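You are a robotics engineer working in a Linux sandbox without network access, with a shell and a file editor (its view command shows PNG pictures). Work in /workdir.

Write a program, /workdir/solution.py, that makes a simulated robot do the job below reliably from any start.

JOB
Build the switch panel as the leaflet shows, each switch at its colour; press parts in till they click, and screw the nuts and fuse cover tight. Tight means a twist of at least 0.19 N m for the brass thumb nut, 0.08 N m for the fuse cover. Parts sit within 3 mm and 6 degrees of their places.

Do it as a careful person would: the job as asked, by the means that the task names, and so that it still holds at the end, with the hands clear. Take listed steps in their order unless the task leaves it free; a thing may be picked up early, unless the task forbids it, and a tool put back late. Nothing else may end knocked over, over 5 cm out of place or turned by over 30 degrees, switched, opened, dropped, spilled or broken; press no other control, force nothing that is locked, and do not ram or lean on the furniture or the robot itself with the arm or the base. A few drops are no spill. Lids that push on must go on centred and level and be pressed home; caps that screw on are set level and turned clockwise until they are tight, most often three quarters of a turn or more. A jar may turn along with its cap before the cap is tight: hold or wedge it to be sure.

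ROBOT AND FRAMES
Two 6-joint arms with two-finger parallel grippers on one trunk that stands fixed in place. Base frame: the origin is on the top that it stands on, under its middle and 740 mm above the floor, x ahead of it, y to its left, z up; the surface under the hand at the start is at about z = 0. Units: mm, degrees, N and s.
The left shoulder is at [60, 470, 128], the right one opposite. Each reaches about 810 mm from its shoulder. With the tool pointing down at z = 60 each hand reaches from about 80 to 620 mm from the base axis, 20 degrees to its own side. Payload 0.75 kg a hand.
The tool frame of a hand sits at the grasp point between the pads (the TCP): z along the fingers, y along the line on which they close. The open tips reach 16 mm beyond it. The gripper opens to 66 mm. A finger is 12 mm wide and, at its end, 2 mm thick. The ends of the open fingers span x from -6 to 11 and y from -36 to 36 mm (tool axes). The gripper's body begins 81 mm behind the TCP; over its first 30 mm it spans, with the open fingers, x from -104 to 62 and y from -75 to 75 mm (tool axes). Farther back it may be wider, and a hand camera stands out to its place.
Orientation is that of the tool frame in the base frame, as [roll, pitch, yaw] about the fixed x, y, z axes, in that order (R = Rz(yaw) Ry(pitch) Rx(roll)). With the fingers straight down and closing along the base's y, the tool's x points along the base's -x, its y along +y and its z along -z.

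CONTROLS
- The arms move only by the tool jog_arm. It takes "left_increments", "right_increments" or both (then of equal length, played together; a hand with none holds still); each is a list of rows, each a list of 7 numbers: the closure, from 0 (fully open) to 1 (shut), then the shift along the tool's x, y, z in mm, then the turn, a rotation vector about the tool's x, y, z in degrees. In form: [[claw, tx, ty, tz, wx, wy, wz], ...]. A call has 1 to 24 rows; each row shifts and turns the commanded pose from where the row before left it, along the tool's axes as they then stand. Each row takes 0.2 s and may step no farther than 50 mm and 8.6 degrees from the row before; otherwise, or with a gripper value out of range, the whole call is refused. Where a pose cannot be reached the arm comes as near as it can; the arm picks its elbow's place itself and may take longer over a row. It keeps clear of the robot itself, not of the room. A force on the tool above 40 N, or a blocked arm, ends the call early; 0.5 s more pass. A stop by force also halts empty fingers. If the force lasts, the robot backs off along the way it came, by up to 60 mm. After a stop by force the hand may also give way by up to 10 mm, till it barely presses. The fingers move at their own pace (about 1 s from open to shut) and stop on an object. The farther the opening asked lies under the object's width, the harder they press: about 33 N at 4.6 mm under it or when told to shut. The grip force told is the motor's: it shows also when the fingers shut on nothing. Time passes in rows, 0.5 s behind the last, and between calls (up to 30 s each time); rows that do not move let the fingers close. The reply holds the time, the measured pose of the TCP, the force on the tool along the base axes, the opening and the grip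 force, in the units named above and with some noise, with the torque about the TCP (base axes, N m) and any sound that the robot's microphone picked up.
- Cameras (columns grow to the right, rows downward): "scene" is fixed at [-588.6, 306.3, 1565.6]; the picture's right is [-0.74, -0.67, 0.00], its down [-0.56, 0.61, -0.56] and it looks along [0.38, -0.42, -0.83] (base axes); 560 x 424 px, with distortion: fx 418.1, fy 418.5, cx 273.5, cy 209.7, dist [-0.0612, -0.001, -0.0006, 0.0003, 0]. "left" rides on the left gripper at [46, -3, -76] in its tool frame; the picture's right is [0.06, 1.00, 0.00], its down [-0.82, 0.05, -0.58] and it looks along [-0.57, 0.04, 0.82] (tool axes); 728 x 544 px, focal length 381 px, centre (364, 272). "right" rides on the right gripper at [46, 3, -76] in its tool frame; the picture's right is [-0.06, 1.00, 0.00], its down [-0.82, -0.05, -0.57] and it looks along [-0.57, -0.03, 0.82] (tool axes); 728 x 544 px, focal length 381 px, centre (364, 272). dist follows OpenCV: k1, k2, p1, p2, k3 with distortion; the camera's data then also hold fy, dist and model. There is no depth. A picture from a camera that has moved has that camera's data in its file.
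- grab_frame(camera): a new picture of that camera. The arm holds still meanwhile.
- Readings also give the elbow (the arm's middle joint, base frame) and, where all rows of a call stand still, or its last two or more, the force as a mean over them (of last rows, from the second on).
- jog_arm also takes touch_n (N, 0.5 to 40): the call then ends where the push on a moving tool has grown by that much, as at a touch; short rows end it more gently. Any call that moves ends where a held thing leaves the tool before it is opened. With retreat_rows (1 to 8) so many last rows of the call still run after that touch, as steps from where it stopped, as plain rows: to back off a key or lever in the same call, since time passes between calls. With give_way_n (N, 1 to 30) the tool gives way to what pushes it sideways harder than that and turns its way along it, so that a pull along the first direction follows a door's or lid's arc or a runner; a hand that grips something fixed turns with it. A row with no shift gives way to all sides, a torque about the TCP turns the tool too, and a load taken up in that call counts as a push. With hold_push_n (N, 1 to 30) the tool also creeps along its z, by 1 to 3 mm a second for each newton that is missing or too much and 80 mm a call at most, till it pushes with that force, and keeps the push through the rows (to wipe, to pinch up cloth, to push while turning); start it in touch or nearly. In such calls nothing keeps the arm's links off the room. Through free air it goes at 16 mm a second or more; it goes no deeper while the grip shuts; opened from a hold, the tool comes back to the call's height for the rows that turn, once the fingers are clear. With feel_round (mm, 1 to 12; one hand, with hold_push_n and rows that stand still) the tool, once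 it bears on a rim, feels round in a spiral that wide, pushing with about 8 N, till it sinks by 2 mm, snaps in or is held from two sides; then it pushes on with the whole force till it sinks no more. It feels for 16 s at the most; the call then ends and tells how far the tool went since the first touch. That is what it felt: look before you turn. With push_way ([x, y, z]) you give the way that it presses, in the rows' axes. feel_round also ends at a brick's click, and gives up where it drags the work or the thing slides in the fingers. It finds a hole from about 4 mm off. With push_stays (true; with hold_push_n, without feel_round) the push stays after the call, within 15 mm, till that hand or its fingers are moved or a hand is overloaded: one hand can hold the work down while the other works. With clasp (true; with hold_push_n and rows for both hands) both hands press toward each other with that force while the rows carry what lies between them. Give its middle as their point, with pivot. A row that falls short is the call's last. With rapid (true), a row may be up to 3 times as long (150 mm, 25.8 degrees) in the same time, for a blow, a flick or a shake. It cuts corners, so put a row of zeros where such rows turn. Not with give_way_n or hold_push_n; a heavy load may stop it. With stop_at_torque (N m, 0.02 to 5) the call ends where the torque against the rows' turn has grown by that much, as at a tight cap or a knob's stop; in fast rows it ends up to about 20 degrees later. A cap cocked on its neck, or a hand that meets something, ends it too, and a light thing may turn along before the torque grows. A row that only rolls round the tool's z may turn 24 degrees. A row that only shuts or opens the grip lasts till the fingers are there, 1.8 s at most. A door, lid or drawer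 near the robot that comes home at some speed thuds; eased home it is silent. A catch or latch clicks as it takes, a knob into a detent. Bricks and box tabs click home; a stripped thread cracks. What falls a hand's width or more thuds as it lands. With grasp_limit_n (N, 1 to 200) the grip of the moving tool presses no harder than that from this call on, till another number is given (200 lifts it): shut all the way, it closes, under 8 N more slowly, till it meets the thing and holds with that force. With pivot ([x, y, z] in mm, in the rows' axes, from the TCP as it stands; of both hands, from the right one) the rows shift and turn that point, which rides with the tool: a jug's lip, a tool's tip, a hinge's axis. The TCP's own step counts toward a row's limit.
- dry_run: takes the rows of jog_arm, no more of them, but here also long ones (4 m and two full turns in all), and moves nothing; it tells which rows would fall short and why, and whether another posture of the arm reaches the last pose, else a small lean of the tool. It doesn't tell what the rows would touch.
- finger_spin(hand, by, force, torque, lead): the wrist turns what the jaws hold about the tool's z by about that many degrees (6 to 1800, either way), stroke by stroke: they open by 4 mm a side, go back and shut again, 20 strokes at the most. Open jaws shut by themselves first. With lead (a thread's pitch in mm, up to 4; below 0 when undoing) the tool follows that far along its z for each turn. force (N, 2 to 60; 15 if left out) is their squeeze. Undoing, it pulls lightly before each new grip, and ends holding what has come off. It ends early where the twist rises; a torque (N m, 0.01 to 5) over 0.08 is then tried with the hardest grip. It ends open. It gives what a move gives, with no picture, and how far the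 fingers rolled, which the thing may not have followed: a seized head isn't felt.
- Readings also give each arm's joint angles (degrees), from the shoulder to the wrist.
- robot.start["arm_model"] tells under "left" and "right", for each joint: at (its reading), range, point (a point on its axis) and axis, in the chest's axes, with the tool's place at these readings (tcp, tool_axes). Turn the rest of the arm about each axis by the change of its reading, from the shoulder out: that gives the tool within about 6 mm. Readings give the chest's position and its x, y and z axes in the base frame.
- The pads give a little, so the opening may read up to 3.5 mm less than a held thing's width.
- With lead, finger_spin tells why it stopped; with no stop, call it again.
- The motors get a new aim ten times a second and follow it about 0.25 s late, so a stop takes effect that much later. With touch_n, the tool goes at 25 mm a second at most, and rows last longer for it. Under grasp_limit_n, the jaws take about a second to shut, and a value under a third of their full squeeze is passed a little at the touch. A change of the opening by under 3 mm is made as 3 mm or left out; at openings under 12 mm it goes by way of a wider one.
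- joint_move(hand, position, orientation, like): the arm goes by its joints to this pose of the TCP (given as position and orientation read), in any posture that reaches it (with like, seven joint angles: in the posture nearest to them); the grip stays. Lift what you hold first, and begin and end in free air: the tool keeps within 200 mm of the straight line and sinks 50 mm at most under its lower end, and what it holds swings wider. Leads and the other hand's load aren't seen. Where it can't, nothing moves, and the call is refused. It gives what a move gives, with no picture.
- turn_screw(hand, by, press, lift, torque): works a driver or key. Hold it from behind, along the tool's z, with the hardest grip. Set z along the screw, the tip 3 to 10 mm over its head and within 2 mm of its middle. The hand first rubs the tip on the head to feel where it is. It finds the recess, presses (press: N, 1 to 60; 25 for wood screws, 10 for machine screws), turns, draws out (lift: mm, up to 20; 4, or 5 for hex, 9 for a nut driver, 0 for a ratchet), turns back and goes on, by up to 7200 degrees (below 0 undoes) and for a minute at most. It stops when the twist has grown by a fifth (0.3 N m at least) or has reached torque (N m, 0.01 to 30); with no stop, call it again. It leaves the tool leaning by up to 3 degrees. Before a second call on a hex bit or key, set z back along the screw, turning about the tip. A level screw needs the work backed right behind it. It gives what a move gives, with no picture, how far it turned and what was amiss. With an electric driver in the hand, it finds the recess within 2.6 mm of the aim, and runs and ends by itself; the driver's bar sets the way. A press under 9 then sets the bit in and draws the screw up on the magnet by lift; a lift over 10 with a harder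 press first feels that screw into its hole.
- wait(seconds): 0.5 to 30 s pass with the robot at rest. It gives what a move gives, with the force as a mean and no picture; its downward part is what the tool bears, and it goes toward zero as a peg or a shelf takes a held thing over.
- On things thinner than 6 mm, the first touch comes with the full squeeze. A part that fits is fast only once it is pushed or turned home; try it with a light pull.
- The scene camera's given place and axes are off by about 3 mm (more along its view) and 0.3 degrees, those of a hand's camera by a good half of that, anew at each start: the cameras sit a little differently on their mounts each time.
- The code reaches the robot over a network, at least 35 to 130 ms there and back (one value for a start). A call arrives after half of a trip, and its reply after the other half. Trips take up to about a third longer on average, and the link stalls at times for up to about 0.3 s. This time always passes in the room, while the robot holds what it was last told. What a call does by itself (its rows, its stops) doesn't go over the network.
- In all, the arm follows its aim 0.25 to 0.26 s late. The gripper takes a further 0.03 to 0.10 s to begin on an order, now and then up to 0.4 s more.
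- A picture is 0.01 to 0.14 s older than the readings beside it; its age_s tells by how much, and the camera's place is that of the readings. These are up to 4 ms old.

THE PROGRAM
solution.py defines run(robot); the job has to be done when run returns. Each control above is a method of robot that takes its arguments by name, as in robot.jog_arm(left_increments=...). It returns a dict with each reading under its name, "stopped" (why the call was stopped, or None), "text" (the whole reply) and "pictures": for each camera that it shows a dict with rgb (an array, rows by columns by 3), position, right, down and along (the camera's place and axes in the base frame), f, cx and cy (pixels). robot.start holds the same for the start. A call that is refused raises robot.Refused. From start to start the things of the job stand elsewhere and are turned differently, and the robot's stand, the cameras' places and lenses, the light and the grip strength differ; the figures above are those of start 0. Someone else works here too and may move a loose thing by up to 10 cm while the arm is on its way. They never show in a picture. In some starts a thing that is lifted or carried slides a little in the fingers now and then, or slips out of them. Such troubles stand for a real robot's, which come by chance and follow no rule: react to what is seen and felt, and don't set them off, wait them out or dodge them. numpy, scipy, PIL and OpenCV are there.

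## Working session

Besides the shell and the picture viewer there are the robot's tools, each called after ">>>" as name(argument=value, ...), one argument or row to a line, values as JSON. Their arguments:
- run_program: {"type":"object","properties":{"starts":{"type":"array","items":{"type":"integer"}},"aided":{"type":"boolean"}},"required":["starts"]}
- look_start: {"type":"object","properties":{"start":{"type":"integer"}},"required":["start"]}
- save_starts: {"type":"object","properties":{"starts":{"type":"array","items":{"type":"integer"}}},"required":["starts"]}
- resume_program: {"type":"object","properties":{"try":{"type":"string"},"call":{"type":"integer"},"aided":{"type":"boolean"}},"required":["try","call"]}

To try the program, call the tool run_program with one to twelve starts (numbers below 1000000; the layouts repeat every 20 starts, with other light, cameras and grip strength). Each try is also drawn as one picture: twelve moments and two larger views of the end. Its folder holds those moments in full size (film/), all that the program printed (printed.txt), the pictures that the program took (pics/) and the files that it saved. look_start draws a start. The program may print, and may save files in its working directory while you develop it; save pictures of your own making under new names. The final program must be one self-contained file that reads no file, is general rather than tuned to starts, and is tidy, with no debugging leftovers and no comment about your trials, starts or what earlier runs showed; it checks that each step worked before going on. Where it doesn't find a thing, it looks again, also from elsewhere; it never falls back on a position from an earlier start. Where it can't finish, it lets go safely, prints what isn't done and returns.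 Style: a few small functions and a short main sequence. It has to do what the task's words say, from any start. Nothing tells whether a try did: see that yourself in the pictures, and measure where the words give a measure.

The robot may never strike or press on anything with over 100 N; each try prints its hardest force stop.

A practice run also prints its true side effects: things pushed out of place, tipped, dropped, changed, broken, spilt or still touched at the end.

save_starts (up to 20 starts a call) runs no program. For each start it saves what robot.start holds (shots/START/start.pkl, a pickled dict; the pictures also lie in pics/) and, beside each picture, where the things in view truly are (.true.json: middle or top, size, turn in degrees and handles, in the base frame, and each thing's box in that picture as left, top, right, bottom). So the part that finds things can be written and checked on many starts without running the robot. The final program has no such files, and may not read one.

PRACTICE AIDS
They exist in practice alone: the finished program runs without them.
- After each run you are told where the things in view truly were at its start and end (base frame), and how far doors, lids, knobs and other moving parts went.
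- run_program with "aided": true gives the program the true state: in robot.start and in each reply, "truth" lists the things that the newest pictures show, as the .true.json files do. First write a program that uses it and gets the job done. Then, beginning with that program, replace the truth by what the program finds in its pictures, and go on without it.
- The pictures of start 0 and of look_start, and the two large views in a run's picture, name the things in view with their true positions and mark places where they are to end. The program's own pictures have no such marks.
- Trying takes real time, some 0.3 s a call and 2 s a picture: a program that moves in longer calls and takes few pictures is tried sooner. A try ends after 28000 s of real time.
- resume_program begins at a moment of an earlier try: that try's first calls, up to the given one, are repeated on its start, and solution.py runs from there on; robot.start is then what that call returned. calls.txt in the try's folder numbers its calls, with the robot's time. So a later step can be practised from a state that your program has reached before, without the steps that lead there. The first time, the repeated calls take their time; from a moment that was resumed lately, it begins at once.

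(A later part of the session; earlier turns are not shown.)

```bash
cd /workdir && ls && wc -l src/* && cat mk && cat src/a_*.py src/b_*.py src/c_*.py
```

```text
dev
lg
mk
mont.py
pics
runs
shots
solution.py
src
start0
tab.py
tab2.py
   69 src/a_geometry.py
  155 src/b_shapes.py
   87 src/c_kit.py
  173 src/d_vision.py
  122 src/e_arm.py
  111 src/f_motion.py
  146 src/g_bench.py
  184 src/h_find.py
  102 src/i_handling.py
  256 src/j_steps.py
 1405 total
#!/bin/bash
cd /workdir; if [ "$1" = final ]; then cat src/*.py > solution.py; else cat src/*.py dev/dbg.py $@ > solution.py; fi; python -m pyflakes solution.py 2>/dev/null | head; python -c "import ast;ast.parse(open('solution.py').read())"
import contextlib
import copy
import itertools

import cv2
import numpy as np
from scipy.spatial.transform import Rotation

X, Y, Z = np.eye(3)
DOWN = np.diag([-1.0, 1.0, -1.0])


# ---------------------------------------------------------------- poses

def rot(vector):
    """Rotation matrix of a rotation vector in degrees."""
    return cv2.Rodrigues(np.radians(np.asarray(vector, float)))[0]


def rotvec(matrix):
    return Rotation.from_matrix(matrix[:3, :3]).as_rotvec(degrees=True)


def frame(position=(0, 0, 0), axes=np.eye(3)):
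    pose = np.eye(4)
    pose[:3, :3], pose[:3, 3] = axes, position
    return pose


def inv(pose):
    return frame(-pose[:3, :3].T @ pose[:3, 3], pose[:3, :3].T)


def apply(pose, points):
    return np.asarray(points, float) @ pose[:3, :3].T + pose[:3, 3]


def shifted(pose, by):
    return frame(pose[:3, 3] + by, pose[:3, :3])


def nudged(pose, twist):
    """The pose shifted by twist[:3] and turned about its own origin by twist[3:]."""
    return frame(pose[:3, 3] + twist[:3], rot(twist[3:]) @ pose[:3, :3])


def twist_between(pose, goal):
    return np.r_[goal[:3, 3] - pose[:3, 3], rotvec(goal[:3, :3] @ pose[:3, :3].T)]


def norm(vectors):
    return np.linalg.norm(vectors, axis=-1)


def unit(vectors):
    return vectors / np.maximum(norm(vectors), 1e-9)[..., None]


def angle(a, b):
    return np.degrees(np.arccos(np.clip(unit(a) @ unit(b), -1, 1)))


def swing(a, b):
    """The shortest rotation that takes direction a to direction b."""
    return rot(unit(np.cross(a, b)) * angle(a, b))


def first(items):
    return items[0]


# ---------------------------------------------------------------- shapes

class Shape:
    """Upright boxes and tubes, with the edges that a camera sees on them."""

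    def __init__(self):
        self.edges = np.zeros((0, 6))
        self.boxes, self.tubes = [], []

    def line(self, a, b):
        step = np.subtract(b, a)
        count = int(norm(step) / 1.2 + 1.37)
        points = a + np.outer((np.arange(count) + 0.5) / count, step)
        self.edges = np.vstack([self.edges, np.c_[points, np.tile(unit(step), (count, 1))]])
        return self

    def rect(self, x, y, size_x, size_y, z):
        corners = [(x + i * size_x / 2, y + j * size_y / 2, z) for i, j in ((1, 1), (1, -1), (-1, -1), (-1, 1))]
        for i in range(4):
            self.line(corners[i - 1], corners[i])
        return self

    def ring(self, x, y, diameter, z):
        turn = np.linspace(0, 2 * np.pi, int(diameter * 3 + 8.37), endpoint=False)
        out = np.c_[np.cos(turn), np.sin(turn), 0 * turn]
        self.edges = np.vstack([self.edges, np.c_[out * diameter / 2 + (x, y, z), np.cross(Z, out)]])
        return self

    def solid(self, x, y, size_x, size_y, foot, top):
        self.boxes.append(np.array([[x - size_x / 2, y - size_y / 2, foot], [x + size_x / 2, y + size_y / 2, top]]))
        return self

    def box(self, x, y, size_x, size_y, foot, top, all_edges=False):
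        self.solid(x, y, size_x, size_y, foot, top).rect(x, y, size_x, size_y, top)
        if all_edges:
            self.rect(x, y, size_x, size_y, foot)
            for i, j in itertools.product((-0.5, 0.5), repeat=2):
                self.line((x + i * size_x, y + j * size_y, foot), (x + i * size_x, y + j * size_y, top))
        return self

    def tube(self, x, y, diameter, foot, top, all_edges=True):
        self.tubes.append((x, y, diameter / 2, foot, top))
        if all_edges:
            self.ring(x, y, diameter, foot)
        return self.ring(x, y, diameter, top)

    def cone(self, foot_diameter, top_diameter, height):
        for low in (0, 1 / 3, 2 / 3):
            diameter = foot_diameter + (top_diameter - foot_diameter) * (low + 1 / 6)
            self.tubes.append((0, 0, diameter / 2, low * height, min((low + 1 / 3) * height, height - 0.8)))
        return self.ring(0, 0, foot_diameter, 0).ring(0, 0, top_diameter, height)

    def outline(self, eye):
        """Edge points and their directions, with the flanks of the tubes as seen from eye."""
        parts = [self.edges]
        for x, y, radius, foot, top in self.tubes:
            half = np.arccos(radius / max(np.hypot(eye[0] - x, eye[1] - y), radius))
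            heights = np.linspace(foot + 0.5, top - 0.5, int(top - foot + 0.63))
            for turn in np.arctan2(eye[1] - y, eye[0] - x) + np.array([half, -half]):
                flank = np.tile([x + radius * np.cos(turn), y + radius * np.sin(turn), 0, *Z], (len(heights), 1))
                flank[:, 2] = heights
                parts.append(flank)
        return np.vstack(parts)

    def hides(self, eye, points, skin=0.15):
        """Which of the points the shape, shrunk by skin, hides from eye."""
        rays = (points - eye + 1e-9).T
        hidden = np.zeros(len(points), bool)
        for low, high in self.boxes:
            a, b = (low + skin - eye)[:, None] / rays, (high - skin - eye)[:, None] / rays
            hidden |= np.minimum(a, b).max(0, initial=0) < np.maximum(a, b).min(0, initial=1)
        for x, y, radius, foot, top in self.tubes:
            offset, square = eye[:2] - (x, y), rays[0] ** 2 + rays[1] ** 2
            middle = -(offset @ rays[:2]) / square
            half = np.sqrt(np.maximum(middle ** 2 - (offset @ offset - (radius - skin) ** 2) / square, 0))
            a, b = (foot + skin - eye[2]) / rays[2], (top - skin - eye[2]) / rays[2]
            enter, leave = np.maximum(middle - half, np.minimum(a, b)), np.minimum(middle + half, np.maximum(a, b))
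            hidden |= np.maximum(enter, 0) < np.minimum(leave, 1)
        return hidden

    def distance(self, points):
        """The least distance from the points to the shape; negative inside it."""
        gaps = [np.maximum(low - points, points - high) for low, high in self.boxes]
        gaps += [np.c_[norm(points[:, :2] - (x, y)) - radius, np.maximum(foot - points[:, 2], points[:, 2] - top)]
                 for x, y, radius, foot, top in self.tubes]
        return min((norm(np.maximum(gap, 0)) + np.minimum(gap.max(1), 0)).min(initial=1e3) for gap in gaps)

    def hulls(self):
        """The corner points of each solid."""
        turn = np.arange(16) * np.pi / 8
        return [np.array(list(itertools.product(*box.T))) for box in self.boxes] + [
            np.array([(x + radius * np.cos(a), y + radius * np.sin(a), z) for a in turn for z in (foot, top)])
            for x, y, radius, foot, top in self.tubes]


# Sections through a finger in the tool frame: x from and to, y from and to (from the opening outward), z.
FINGER = np.array([(-1.5, 8.3, 0, 2.5, 16), (-10.7, 15, 2.5, 13, -10), (-21.3, 22, 4.2, 24, -40),
                   (-27, 29, 5, 25, -49), (-27, 27, 7, 25, -70)])


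def finger_hulls(gap):
    return [np.array([(x, side * (y + gap / 2), row[4]) for row in FINGER[i:i + 2] for x in row[:2] for y in row[2:4]])
            for side in (1, -1) for i in range(len(FINGER) - 1)]


def finger_edges(gap):
    shape = Shape()
    for side in (1, -1):
        far, near, back, outer, outer_back = (np.array(
            [(-1.5, 0, 16), (8.3, 0, 16), (-21.3, 5.4, -40), (8.3, 2.55, 16), (13.7, 12.9, -10)]
        ) + Y * gap / 2) * (1, side, 1)
        shape.line(far, near).line(far, back).line(outer, outer_back)
    return shape


def grid(*axes):
    return np.array(list(itertools.product(*axes)), float)


def hand_points(gap):
    """Points on the fingers, the gripper's body and the camera, in the tool frame."""
    sections = np.vstack([np.linspace(a, b, 5) for a, b in zip(FINGER, FINGER[1:])])
    finger = np.vstack([grid(np.linspace(*row[:2], 3), row[2:4] + gap / 2, row[4:]) for row in sections])
    return np.vstack([finger, finger * (1, -1, 1), grid((-25, 35), np.linspace(-75, 75, 7), (-81,)),
                      grid((62,), (-20, 0, 20), (-72, -100)), grid((-104, -65), (-25, 0, 25), (-100, -150))])


def board_shape():
    shape = Shape().box(0, 0, 320, 720, 0, 15).box(-60, 265, 40, 140, 15, 33).box(-110, -240, 40, 90, 15, 30.8)
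    for side in (1, -1):
        shape.box(-65, side * 147.7, 36, 13.8, 15, 21).box(50, side * 115, 50, 10, 15, 37)
        for x in (-100, -30):
            shape.box(x, side * 98.3, 13.5, 30, 15, 21)
    return shape


def housing_shape():
    shape = Shape().rect(0, 0, 58, 280, 38).rect(0, 0, 40, 244, 38).solid(0, 0, 58, 280, 0, 11)
    for side in (1, -1):
        shape.solid(side * 24.5, 0, 9, 280, 0, 38).solid(0, side * 131, 58, 18, 0, 38)
        shape.tube(0, side * 131, 4, 38, 53, False)
        for y in (97.5, 42.5, 15.5, -23.5, -48.5, -79.5):
            shape.line((-19, y + side * 1.5, 11), (19, y + side * 1.5, 11))
    return shape


def fascia_shape():
    shape = Shape().box(0, 0, 58, 280, 0, 6, True).tube(0, -86, 14, 6, 14).ring(0, -86, 6.4, 14)
    for y in (96, 64, 32):
        shape.ring(0, y, 19.4, 6).rect(20, y, 8, 22, 6)
    for y, diameter in ((131, 5.1), (-4, 6.9), (-42, 21.9), (-131, 5.1)):
        shape.ring(0, y, diameter, 6)
    return shape.solid(0, -86, 10, 10, -14, 0)


# ---------------------------------------------------------------- the kit

WORK_DISTANCE = 320
BOARD_TOP = 15
BOARD_HALF = np.array([160, 360])
SWITCH_POCKETS = ((-60, 215, 19), (-60, 265, 19), (-60, 315, 19))
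SWITCH_HOLES = (96, 64, 32)


class Thing:
    def __init__(self, name, shape, pose=None):
        self.name, self.shape, self.pose = name, shape, pose

    def at(self, pose):
        return Thing(self.name, self.shape, pose)

    def hulls(self):
        return [apply(self.pose, hull) for hull in self.shape.hulls()]


class Part(Thing):
    """A part of the panel. Its origin is the middle of its foot.

    seat: where it belongs, along and above its host. entry: how far above that it first meets the panel.
    grip: the height down to which the fingers take it. lean: how far they may lean while they put it in.
    pressed: the opening and the height at which they press it home. pocket: where the board has a place for it.
    """

    def __init__(self, name, shape, host, seat, entry, grip, pressed=None, lean=20,
                 snaps=False, torque=0, tone=None, pocket=None):
        super().__init__(name, shape, frame(pocket) if pocket else None)
        self.host, self.offset, self.entry, self.grip = host, frame((0, *seat)), entry, grip
        self.pressed, self.lean, self.snaps, self.torque, self.tone = pressed, lean, snaps, torque, tone
        self.corners = np.vstack(shape.hulls())
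        self.size, self.round = np.ptp(self.corners, axis=0), not shape.boxes
        self.middle = Z * min(self.corners[:, 2].max() / 2, 16)
        self.started = min(entry - 2, 7.5)
        self.clicked = self.fitted = False

    @property
    def seat(self):
        return self.host.pose @ self.offset

    @property
    def centre(self):
        return apply(self.pose, self.middle)

    @property
    def proud(self):
        """How far the part stands above its seat; infinite where it does not stand over it."""
        local = inv(self.seat) @ self.pose
        square = self.round or abs(local[0, 1]) < 0.1
        return local[2, 3] if square and norm(apply(local, self.middle)[:2]) < 2.8 and local[2, 2] > 0.99 else np.inf


def kit(housing):
    """The parts in the leaflet's order."""
    block = Shape().box(0, 0, 37.5, 25.7, 0, 10.5, True)
    for x, y in grid((-12.2, 0, 12.2), (-6.3, 6.3)):
        block.ring(x, y, 4.6, 10.5)
    unit_box = Shape().box(0, 0, 37.3, 33.3, 0, 22, True).tube(0, 0, 9, 22, 24, False).tube(0, 0, 6, 24, 50.7, False)
    driver = Shape().box(0, 0, 37.6, 49.6, 0, 14, True)
    for y in range(-16, 17, 4):
        driver.rect(0, y, 26, 1.5, 14)
    nut = Shape().tube(0, 0, 13.7, 0, 4).tube(0, 0, 23.8, 4, 13).ring(0, 0, 4.8, 13).ring(0, 0, 4.8, 0)
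    switch = Shape().tube(0, 0, 19, 7, 20).tube(0, 0, 22.9, 20, 21.8).tube(0, 0, 15.8, 21.8, 25)
    knob = Shape().cone(24.4, 21.3, 16).ring(0, 0, 6.2, 0)
    outlet = Shape().tube(0, 0, 21.8, 0, 17.8).tube(0, 0, 27.9, 17.8, 20.8).tube(0, 0, 13.6, 20.8, 24.2)
    fuse = Shape().tube(0, 0, 5.9, 0, 32).ring(0, 0, 5.9, 26).ring(0, 0, 5.9, 6)
    cover = Shape().cone(22.4, 20.4, 19.8).ring(0, 0, 14.6, 0)
    dimmer = Part("dimmer", unit_box, housing, (-4, 6), 5, 8, (18, 22), tone="dark")
    fascia = Part("fascia", fascia_shape(), housing, (0, 38), 19, -3.5, (24, 6), 40, pocket=(50, 0, 37))
    return [Part("terminal block", block, housing, (-64, 6), 5, 3.5, (6, 10.5), snaps=True, tone="warm"),
            dimmer,
            Part("LED driver", driver, housing, (70, 6), 5, 4, (18, 14), tone="light"),
            fascia,
            Part("left nut", nut, housing, (131, 44), 9, 3, lean=0, torque=0.19, tone="warm"),
            Part("right nut", nut, housing, (-131, 44), 9, 3, lean=0, torque=0.19, tone="warm"),
            *(Part(colour + " switch", switch, fascia, (hole, -14), 13, 16.5, (4, 25), 50, True, pocket=pocket)
              for colour, hole, pocket in zip(("red", "green", "blue"), SWITCH_HOLES, SWITCH_POCKETS)),
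            Part("knob", knob, dimmer, (0, 39), 12, 4, (4, 16), snaps=True, tone="light"),
            Part("outlet", outlet.ring(0, 0, 5.5, 24.2), fascia, (-42, -12), 18, 14.5, (4, 24), snaps=True,
                 tone="light", pocket=(-110, -215, 21)),
            Part("fuse", fuse, fascia, (-86, -11), 25, 21, (0, 32), 50, pocket=(-110, -268, 19)),
            Part("fuse cover", cover, fascia, (-86, 6), 16, 6, lean=0, torque=0.08, tone="dark")]
```

```bash
cd /workdir && cat src/d_*.py
```

```text
# ---------------------------------------------------------------- pictures

class View:
    """A hand camera's picture, its pose over the board and what the fingers leave free of it."""

    def __init__(self, picture, joints, mount, gap):
        self.image = cv2.GaussianBlur(picture["rgb"].astype(np.float32), (0, 0), 0.7)
        self.focal, self.centre = picture["f"], np.array([picture["cx"], picture["cy"]]) - 0.5
        self.joints, self.camera = joints, mount
        self.free = ~self.cover(finger_hulls(gap), 5)
        self.free[:4] = self.free[-4:] = self.free[:, :4] = self.free[:, -4:] = False

    def project(self, points):
        local = apply(inv(self.camera), points)
        return local[..., :2] / np.maximum(local[..., 2:], 1) * self.focal + self.centre

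    def pixel(self, uv):
        rows, columns = self.image.shape[:2]
        return np.clip(uv[..., 1] + 0.5, 0, rows - 1).astype(int), np.clip(uv[..., 0] + 0.5, 0, columns - 1).astype(int)

    def cover(self, hulls, margin=0):
        """The pixels that convex solids cover."""
        mask = np.zeros(self.image.shape[:2], np.uint8)
        for hull in hulls:
            if apply(inv(self.camera), hull)[:, 2].max() > 5:
                cv2.fillConvexPoly(mask, cv2.convexHull(self.project(hull).round().astype(np.int32)), 1)
        return cv2.dilate(mask, np.ones((2 * margin + 1,) * 2)) > 0

    def shows(self, points, blockers=()):
        seen = self.free[self.pixel(self.project(points))]
        for thing in blockers:
            into = inv(thing.pose)
            seen[seen] = ~thing.shape.hides(apply(into, self.camera[:3, 3]), apply(into, points[seen]))
        return seen

    def edges(self, shape, pose, blockers=(), spacing=3):
        """The visible edge points of a shape: in space, in the picture, and their normals there."""
        eye = apply(inv(pose), self.camera[:3, 3])
        edges = shape.outline(eye)
        edges = edges[self.shows(apply(pose, edges[:, :3]), blockers)]
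        edges = edges[~shape.hides(eye, edges[:, :3])]
        uv = self.project(apply(pose, edges[:, :3]))
        _, kept = np.unique(uv // spacing @ (1, 1000), return_index=True)
        along = unit(self.project(apply(pose, edges[kept, :3] + 0.1 * edges[kept, 3:])) - uv[kept])
        return apply(pose, edges[kept, :3]), uv[kept], along[:, ::-1] * (-1, 1)

    def steps(self, uv, normals, reach):
        """Where the colour steps along each normal, how clearly (0 to 1), and whether glare hides all there."""
        offsets = np.arange(-reach - 2, reach + 3)
        lines = uv[:, None] + offsets[:, None] * normals[:, None]
        along = (normals[:, ::-1] * (1, -1))[:, None]
        profile = sum(cv2.remap(self.image, np.float32(lines + side * along), None, cv2.INTER_LINEAR,
                                borderMode=cv2.BORDER_REPLICATE) for side in (-1.5, 0, 1.5)) / 3
        slope = norm(profile[:, 2:] - profile[:, :-2])
        before, here, after = slope[:, :-2], slope[:, 1:-1], slope[:, 2:]
        places = offsets[2:-2] + np.clip(0.5 * (before - after) / np.minimum(before - 2 * here + after, -1e-6), -1, 1)
        glare = np.clip((profile[:, 2:-2].max(2) - 225) / 25, 0, 1)
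        contrast = (here / (0.07 * norm(profile[:, 2:-2]) * (1 - 0.8 * glare) + 5)) ** 2
        burnt = profile[:, reach:-reach].min((1, 2)) > 243
        return places, (here >= before) * (here > after) * contrast / (contrast + 1), burnt

    def gradients(self):
        """The structure tensor (xx, yy, xy) of the picture, scaled so that any clear edge counts as 1."""
        level = np.log(cv2.GaussianBlur(self.image, (0, 0), 1) + 25)
        dx, dy = cv2.Sobel(level, -1, 1, 0), cv2.Sobel(level, -1, 0, 1)
        tensor = np.array([np.einsum("ijk,ijk->ij", a, b) for a, b in ((dx, dx), (dy, dy), (dx, dy))])
        return tensor / (tensor[0] + tensor[1] + 0.1) * self.free

    def edge_map(self, blur):
        """For eight directions of the normal: how much more edge lies near each pixel than around it."""
        xx, yy, xy = self.gradients()
        layers = [np.maximum((xx - yy) * np.cos(turn) + 2 * xy * np.sin(turn), 0)
                  for turn in np.arange(8, dtype=np.float32) * np.pi / 4]
        return self.free * np.array([cv2.GaussianBlur(edge, (0, 0), blur) - 0.6 * cv2.blur(edge, (8 * blur + 1,) * 2)
                                     for edge in layers])

    def zoomed(self, point, half=100, mm_per_pixel=0.7):
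        """The part of the view around a point, at a set scale."""
        view = copy.copy(self)
        view.focal = apply(inv(self.camera), point)[2] / mm_per_pixel
        scale = view.focal / self.focal
        warp = np.c_[np.eye(2) * scale, half - scale * self.project(point)]
        view.centre = warp @ np.r_[self.centre, 1]
        view.image = cv2.warpAffine(self.image, warp, (2 * half,) * 2, borderMode=cv2.BORDER_REPLICATE)
        view.free = cv2.warpAffine(np.float32(self.free), warp, (2 * half,) * 2) > 0.9
        return view


def direction_index(normals):
    return np.round(np.arctan2(normals[..., 1], normals[..., 0]) / np.pi * 8).astype(int) % 8


class Fit:
    """Moves things together about a pivot until their edges lie on edges of the views."""

    def __init__(self, views, things, pivot, covariance, blockers=(), widths=(5, 2.5, 1.2), twist=np.zeros(6)):
        self.views, self.things, self.pivot, self.twist = views, things, frame(pivot), twist
        self.blockers = list(dict.fromkeys([*things, *blockers]))
        self.quality, self.count, self.information = 0, 0, np.zeros((6, 6))
        prior = np.linalg.inv(covariance)
        for width in widths:
            found = list(self.measure(int(2.5 * width + 2)))
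            if found:
                self.solve(*map(np.vstack, zip(*found)), width, prior)

    @property
    def motion(self):
        return nudged(self.pivot, self.twist) @ inv(self.pivot)

    @property
    def evidence(self):
        return (self.quality - 0.35) * self.count

    def measure(self, reach):
        for view, thing in itertools.product(self.views, self.things):
            others = [other.at(self.motion @ other.pose) if other in self.things else other
                      for other in self.blockers if other is not thing]
            points, uv, normals = view.edges(thing.shape, self.motion @ thing.pose, others)
            if len(points):
                by_shift = np.array([((view.project(points + 0.01 * axis) - uv) * normals).sum(1) * 100
                                     for axis in (X, Y, Z)]).T
                by_turn = np.radians(np.cross(points - self.pivot[:3, 3] - self.twist[:3], by_shift))
                places, clarity, burnt = view.steps(uv, normals, reach)
                if not burnt.all():
                    yield np.c_[by_shift, by_turn][~burnt], places[~burnt], clarity[~burnt]

    def solve(self, slopes, places, clarity, width, prior):
        change = np.zeros(6)
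        for _ in range(6):
            weights = clarity * np.exp(-0.5 * ((places - (slopes @ change)[:, None]) / width) ** 2)
            total = weights.sum(1) + 1e-9
            trust = total / (total + 0.3) / (1.5 * width) ** 2
            self.information = slopes.T @ (slopes * trust[:, None])
            pull = slopes.T @ (trust * (weights * places).sum(1) / total) - prior @ self.twist
            change = np.linalg.solve(self.information + prior, pull)
        self.twist = self.twist + change
        self.quality, self.count = weights.max(1).mean(), len(slopes)


def spread(shift, turn):
    """Covariance of a twist from its standard deviations in mm and degrees."""
    return np.diag(np.r_[np.ones(3) * shift, np.ones(3) * turn] ** 2)


def wide_fit(view, things, pivot, covariance, blockers, seed=0):
    """A fit for when the things may lie far from where they are expected in the picture."""
    edges = []
    for thing in things:
        eye = apply(inv(thing.pose), view.camera[:3, 3])
        outline = thing.shape.outline(eye)
        outline = outline[~thing.shape.hides(eye, outline[:, :3])]
        edges += list(np.c_[apply(thing.pose, outline[:, :3]), outline[:, 3:] @ thing.pose[:3, :3].T])
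    edges = np.array(edges[::len(edges) // 400 + 1])
    points, directions = np.float32(edges[:, :3] - pivot), edges[:, 3:]
    along = view.project(edges[:, :3] + directions) - view.project(edges[:, :3])
    layers, edge_map = direction_index(along[:, ::-1] * (-1, 1)), view.edge_map(4)

    def score(twists):
        turns = np.float32(Rotation.from_rotvec(-twists[:, 3:], degrees=True).as_matrix())
        uv = view.project(points @ turns + (pivot + twists[:, None, :3]))
        return edge_map[(layers, *view.pixel(uv))].sum(1)

    random = np.random.default_rng(seed)
    twists = np.zeros((1, 6))
    for count, scale, kept in ((6000, 1, 100), (30, 0.25, 40), (50, 0.1, 12), (80, 0.04, 3)):
        twists = np.repeat(twists, count, 0)
        twists += scale * random.multivariate_normal(np.zeros(6), covariance, len(twists))
        scores = np.concatenate([score(batch) for batch in np.array_split(twists, 30)])
        twists = twists[np.argsort(-scores)[:kept]]
    fits = [Fit([view], things, pivot, covariance, blockers, (8, 5, 3, 2, 1.2), twist) for twist in twists]
    return max(fits, key=lambda fit: fit.evidence)
```

```bash
cd /workdir && cat src/e_*.py src/f_*.py
```

```text
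# ---------------------------------------------------------------- arms

class Trouble(Exception):
    """A step did not work out."""


class Chain:
    """The geometry of one arm, and its calibration against the board. Joint angles are in degrees."""

    def __init__(self, start, side):
        model = start["arm_model"][side]
        points = np.array(model["point"]) + start["chest position"]
        self.shoulder, self.sign = points[1], np.sign(model["axis"][0][2])
        upper = points[3] - points[1]
        self.upper, self.fore = norm(upper), norm(points[5] - points[3])
        self.hand = norm(np.subtract(model["tcp"], model["point"][5]))
        outward = rot(Z * self.sign * model["at"][0]) @ X
        self.crank = np.degrees(np.arctan2(upper @ outward, upper[2])) - model["at"][1]
        self.limits = np.delete(model["range"], 2, 0) + (4.0, -4.0)
        self.limits[2, 0], self.limits[3], self.limits[4, 0] = self.crank + 8, (-110, 110), 10
        self.reported_mount = inv(self.read_pose(start, side)) @ self.camera_pose(start["pictures"][side])
        self.mount = self.reported_mount
        # The base's twist in the board frame, the joints' offsets and the twist of the camera on its mount.
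        self.errors = np.r_[-X * WORK_DISTANCE, np.zeros(15)]
        self.doubt = np.diag(np.r_[60, 60, 5, 0.5, 0.5, 3, 1.5, 1, 1.5, 4, 4, 4, [0.5] * 3, [0.25] * 3] ** 2)

    @staticmethod
    def read_pose(reply, side):
        axes = Rotation.from_euler("xyz", reply[side + "_orientation"], degrees=True).as_matrix()
        return frame(reply[side + "_position"], axes)

    @staticmethod
    def camera_pose(picture):
        axes = np.transpose([picture["right"], picture["down"], picture["along"]])
        return frame(picture["position"], Rotation.from_matrix(axes).as_matrix())

    def forward(self, joints):
        """The tool's pose as the robot reads it."""
        upper = rot(Z * self.sign * joints[0]) @ rot(Y * (joints[1] + self.crank))
        fore = upper @ rot(Y * (joints[2] - self.crank))
        hand = fore @ rot(Z * self.sign * joints[3]) @ rot(Y * joints[4]) @ rot(Z * self.sign * joints[5])
        return frame(self.shoulder + self.upper * upper[:, 2] + self.fore * fore[:, 2] + self.hand * hand[:, 2], hand)

    def inverse(self, pose):
        wrist = pose[:3, 3] - self.hand * pose[:3, 2] - self.shoulder
        bend = np.arccos(np.clip((wrist @ wrist - self.upper ** 2 - self.fore ** 2) / (2 * self.upper * self.fore), -1, 1))
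        lean = np.arctan2(norm(wrist[:2]), wrist[2])
        lean -= np.arctan2(self.fore * np.sin(bend), self.upper + self.fore * np.cos(bend))
        bearing, lean, bend = np.degrees([np.arctan2(wrist[1], wrist[0]), lean, bend])
        hand = (rot(Z * bearing) @ rot(Y * (lean + bend))).T @ pose[:3, :3]
        roll, spin = np.degrees([np.arctan2(hand[1, 2], hand[0, 2]), np.arctan2(hand[2, 1], -hand[2, 0])])
        return np.array([self.sign * bearing, lean - self.crank, bend + self.crank,
                         self.sign * roll, angle(hand[:, 2], Z), self.sign * spin])

    def tool_at(self, joints, errors=None):
        """The tool's true pose in the board frame."""
        errors = self.errors if errors is None else errors
        return nudged(frame(), errors[:6]) @ self.forward(joints + errors[6:12])

    def camera_at(self, joints, errors=None):
        errors = self.errors if errors is None else errors
        return self.tool_at(joints, errors) @ nudged(self.mount, errors[12:])

    def joints_for(self, pose):
        return self.inverse(inv(nudged(frame(), self.errors[:6])) @ pose) - self.errors[6:12]

    def leeway(self, pose):
        """By how many degrees the joints stay within their limits at this pose."""
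        joints = self.joints_for(pose)
        return min((joints - self.limits[:, 0]).min(), (self.limits[:, 1] - joints).min())

    def reaches(self, point):
        return self.leeway(frame((*point[:2], 70), DOWN)) > 4

    def jacobian(self, joints):
        pose = self.tool_at(joints)
        return np.array([twist_between(pose, self.tool_at(joints + 0.01 * axis)) * 100 for axis in np.eye(6)]).T

    @property
    def foot(self):
        return apply(nudged(frame(), self.errors[:6]), self.shoulder * (1, 1, 0))

    def find_mount(self, picture, gap):
        """Correct the camera's place on the hand by where its picture shows the fingers."""
        view = View(picture, None, self.reported_mount, gap)
        view.free[4:-4, 4:-4] = True
        fingers = [Thing("fingers", finger_edges(gap), frame())]
        fit = max((Fit([view], fingers, 16 * Z, spread(3, 0.01), widths=(6, 3, 1.2), twist=np.r_[shift, np.zeros(4)])
                   for shift in grid((-3, 0, 3), (-3, 0, 3))), key=lambda fit: fit.quality)
        if fit.quality > 0.68:
            self.mount = inv(fit.motion) @ self.reported_mount

    def calibrate(self, view, landmarks, blockers):
        """Place the view by the landmarks it shows, and refine the arm's errors with it (a Kalman step).

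        Where they do not fit, the board may have slid: it is sought farther and farther off.
        """
        view.camera = self.camera_at(view.joints)
        pivot = view.camera[:3, 3]
        slopes = np.array([twist_between(view.camera, self.camera_at(view.joints, self.errors + 0.01 * axis)) * -100
                           for axis in np.eye(18)]).T
        trials = []
        for attempt, slide in enumerate((0.03, 2, 5, 12)):
            doubt = self.doubt + np.diag(np.r_[1, 1, 0, 0, 0, 0.05, np.zeros(12)]) * slide ** 2
            covariance = slopes @ doubt @ slopes.T + spread(0.2, 0.05)
            if attempt or np.trace(covariance[3:, 3:]) > 0.3:
                fit = wide_fit(view, landmarks, pivot, covariance, blockers, attempt)
            else:
                fit = Fit([view], landmarks, pivot, covariance, blockers, (4, 2, 1.2))
            trials.append((fit.quality - 0.1 * bool(attempt), fit, doubt, covariance))
            if fit.quality > 0.7 or fit.count < 150:
                break
        quality, fit, doubt, covariance = max(trials, key=first)
        if quality > 0.5 and fit.count > 60:
            gain, information = doubt @ slopes.T, fit.information
            self.errors = self.errors + gain @ np.linalg.solve(covariance, fit.twist)
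            doubt = doubt - gain @ np.linalg.solve(information @ covariance + np.eye(6), information) @ gain.T
            self.doubt = (doubt + doubt.T) / 2
            view.camera = inv(fit.motion) @ view.camera
        return fit


class Arm(Chain):
    """Moves one arm, allowing for the friction and softness of its joints."""

    PLAY = np.array([0.37, 0.62, 0.5, 0.17, 0.15, 0.3])
    SAG = np.array([0, 0.9, 0.5, 0, 0, 0])
    STIFFNESS = np.array([3, 5.9, 5, 1.5, 1.45, 1])

    def __init__(self, robot, side):
        super().__init__(robot.start, side)
        self.robot, self.side, self.closure = robot, side, 0.0
        self.held, self.hold, self.width, self.clicks = None, None, 0, 0
        self.note(robot.start)
        self.aim = self.joints

    @property
    def pose(self):
        return self.tool_at(self.joints)

    def note(self, reply):
        self.reply, self.gap = reply, reply[self.side + "_finger_gap"]
        self.joints = self.inverse(self.read_pose(reply, self.side))
        self.load, self.twist = reply[self.side + "_contact_force"][2], reply[self.side + "_moment"][2]
        self.clicks += any(sound in reply["text"].partition("heard:")[2] for sound in ("snap", "click"))

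    def rows(self, start, aim):
        """The rows of jog_arm that take the motors from one set of joint angles to another."""
        step = inv(self.forward(start - self.SAG)) @ self.forward(aim - self.SAG)
        if norm(step[:3, 3]) > 48 or norm(rotvec(step)) > (8.4 if (aim - start)[:5].any() else 23):
            return self.rows(start, (start + aim) / 2) + self.rows((start + aim) / 2, aim)
        return [np.r_[self.closure, step[:3, 3], rotvec(step)].tolist()]

    def jog(self, aims, **options):
        """Lead the motors through these joint angles. Tells whether they got to the end."""
        rows = [row for start, aim in zip([self.aim, *aims], aims) for row in self.rows(start, aim)]
        self.aim = aims[-1]
        for begin in range(0, len(rows), 24):
            self.note(self.robot.jog_arm(**{self.side + "_increments": rows[begin:begin + 24]}, **options))
            if self.reply["stopped"]:
                self.aim = self.joints + self.SAG
                if "stop_at_torque" in options and "torque" in self.reply["stopped"]:
                    return False
                raise Trouble(f"the {self.side} arm stopped: {self.reply['stopped']}")
        return True

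    def follow(self, path, free=True):
        """Take the joints along a path, each motor leading its joint by its play. In free air, learn from the miss."""
        far = abs(np.array(path) - self.joints).max() > 8
        goal, aims, driven = self.joints, [self.aim], np.zeros(6, bool)
        for joints in path:
            due = abs(joints - goal) > 0.06
            aims.append(np.where(due, joints + np.sign(joints - goal) * self.PLAY, aims[-1]))
            goal, driven = np.where(due, joints, goal), driven | due
        self.jog(aims[1:])
        self.aim = self.aim + free * (1 if far else 0.5) * driven * (self.joints - goal)

    def line(self, start, goal, step=25, ease=True):
        """Joint angles along a straight line, in steps of so many mm that get shorter toward the end."""
        twist = twist_between(start, goal)
        length = max(norm(twist[:3]), norm(twist[3:]) * step / 6, 0.01)
        left = [0.0]
        while left[-1] < length:
            left.append(left[-1] + (min(step, 1 + 1.2 * left[-1]) if ease else step))
        return [self.joints_for(nudged(start, twist * (1 - rest / left[-1]))) for rest in left[-2::-1]]

    def move(self, goal, step=25, free=True):
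        self.follow(self.line(self.pose, goal, step), free)

    def settle(self, goal, within):
        """Bring the tool exactly over the goal; the wrist alone takes out the last millimetres."""
        for attempt in range(10):
            miss = twist_between(self.pose, goal)
            if attempt and self.load > 9:
                return
            if norm(miss[:2]) > 3 or abs(miss[2]) > 1 + within or norm(miss[3:]) > 1 + within:
                self.move(goal)
            elif norm(miss[:2]) > within or abs(miss[5]) > within:
                self.follow([self.joints + self.wrist_step(miss[[0, 1, 5]])])
            else:
                return

    def wrist_step(self, step):
        """The change of the joints by which the wrist alone shifts the tool in x and y and turns it about z."""
        slopes = self.jacobian(self.joints)[[0, 1, 5], 3:]
        return np.r_[0, 0, 0, np.linalg.solve(slopes.T @ slopes + 0.01 * np.eye(3), slopes.T @ step)]

    def bear(self, pose, force):
        """The aim at which the tool, standing at this pose, presses straight down with that force."""
        joints = self.joints_for(pose)
        strain = -force * np.degrees(self.jacobian(joints)[2]) / 1000 / self.STIFFNESS
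        return joints + strain + self.PLAY * np.tanh(strain / 0.1)

    def spun(self, turn, step):
        """The aims that turn the tool clockwise about its own axis, in steps of at most so many degrees."""
        turns = np.linspace(0, turn, int(np.ceil(abs(turn) / step + 1e-9 * (not turn))) + 1)[1:]
        return self.aim + np.outer(turns, np.eye(6)[5] * self.sign)

    def ease_to(self, aim):
        self.jog(np.linspace(self.aim, aim, 4)[1:])

    def open(self, gap):
        self.closure = float(np.clip(1 - gap / 66, 0, 1))
        self.jog([self.aim] * 2)

    def picture(self):
        picture = self.robot.grab_frame(camera=self.side)["pictures"][self.side]
        self.joints = self.inverse(self.camera_pose(picture) @ inv(self.reported_mount))
        if self.mount is self.reported_mount:
            self.find_mount(picture, self.gap)
        return View(picture, self.joints, self.mount, self.gap)
```

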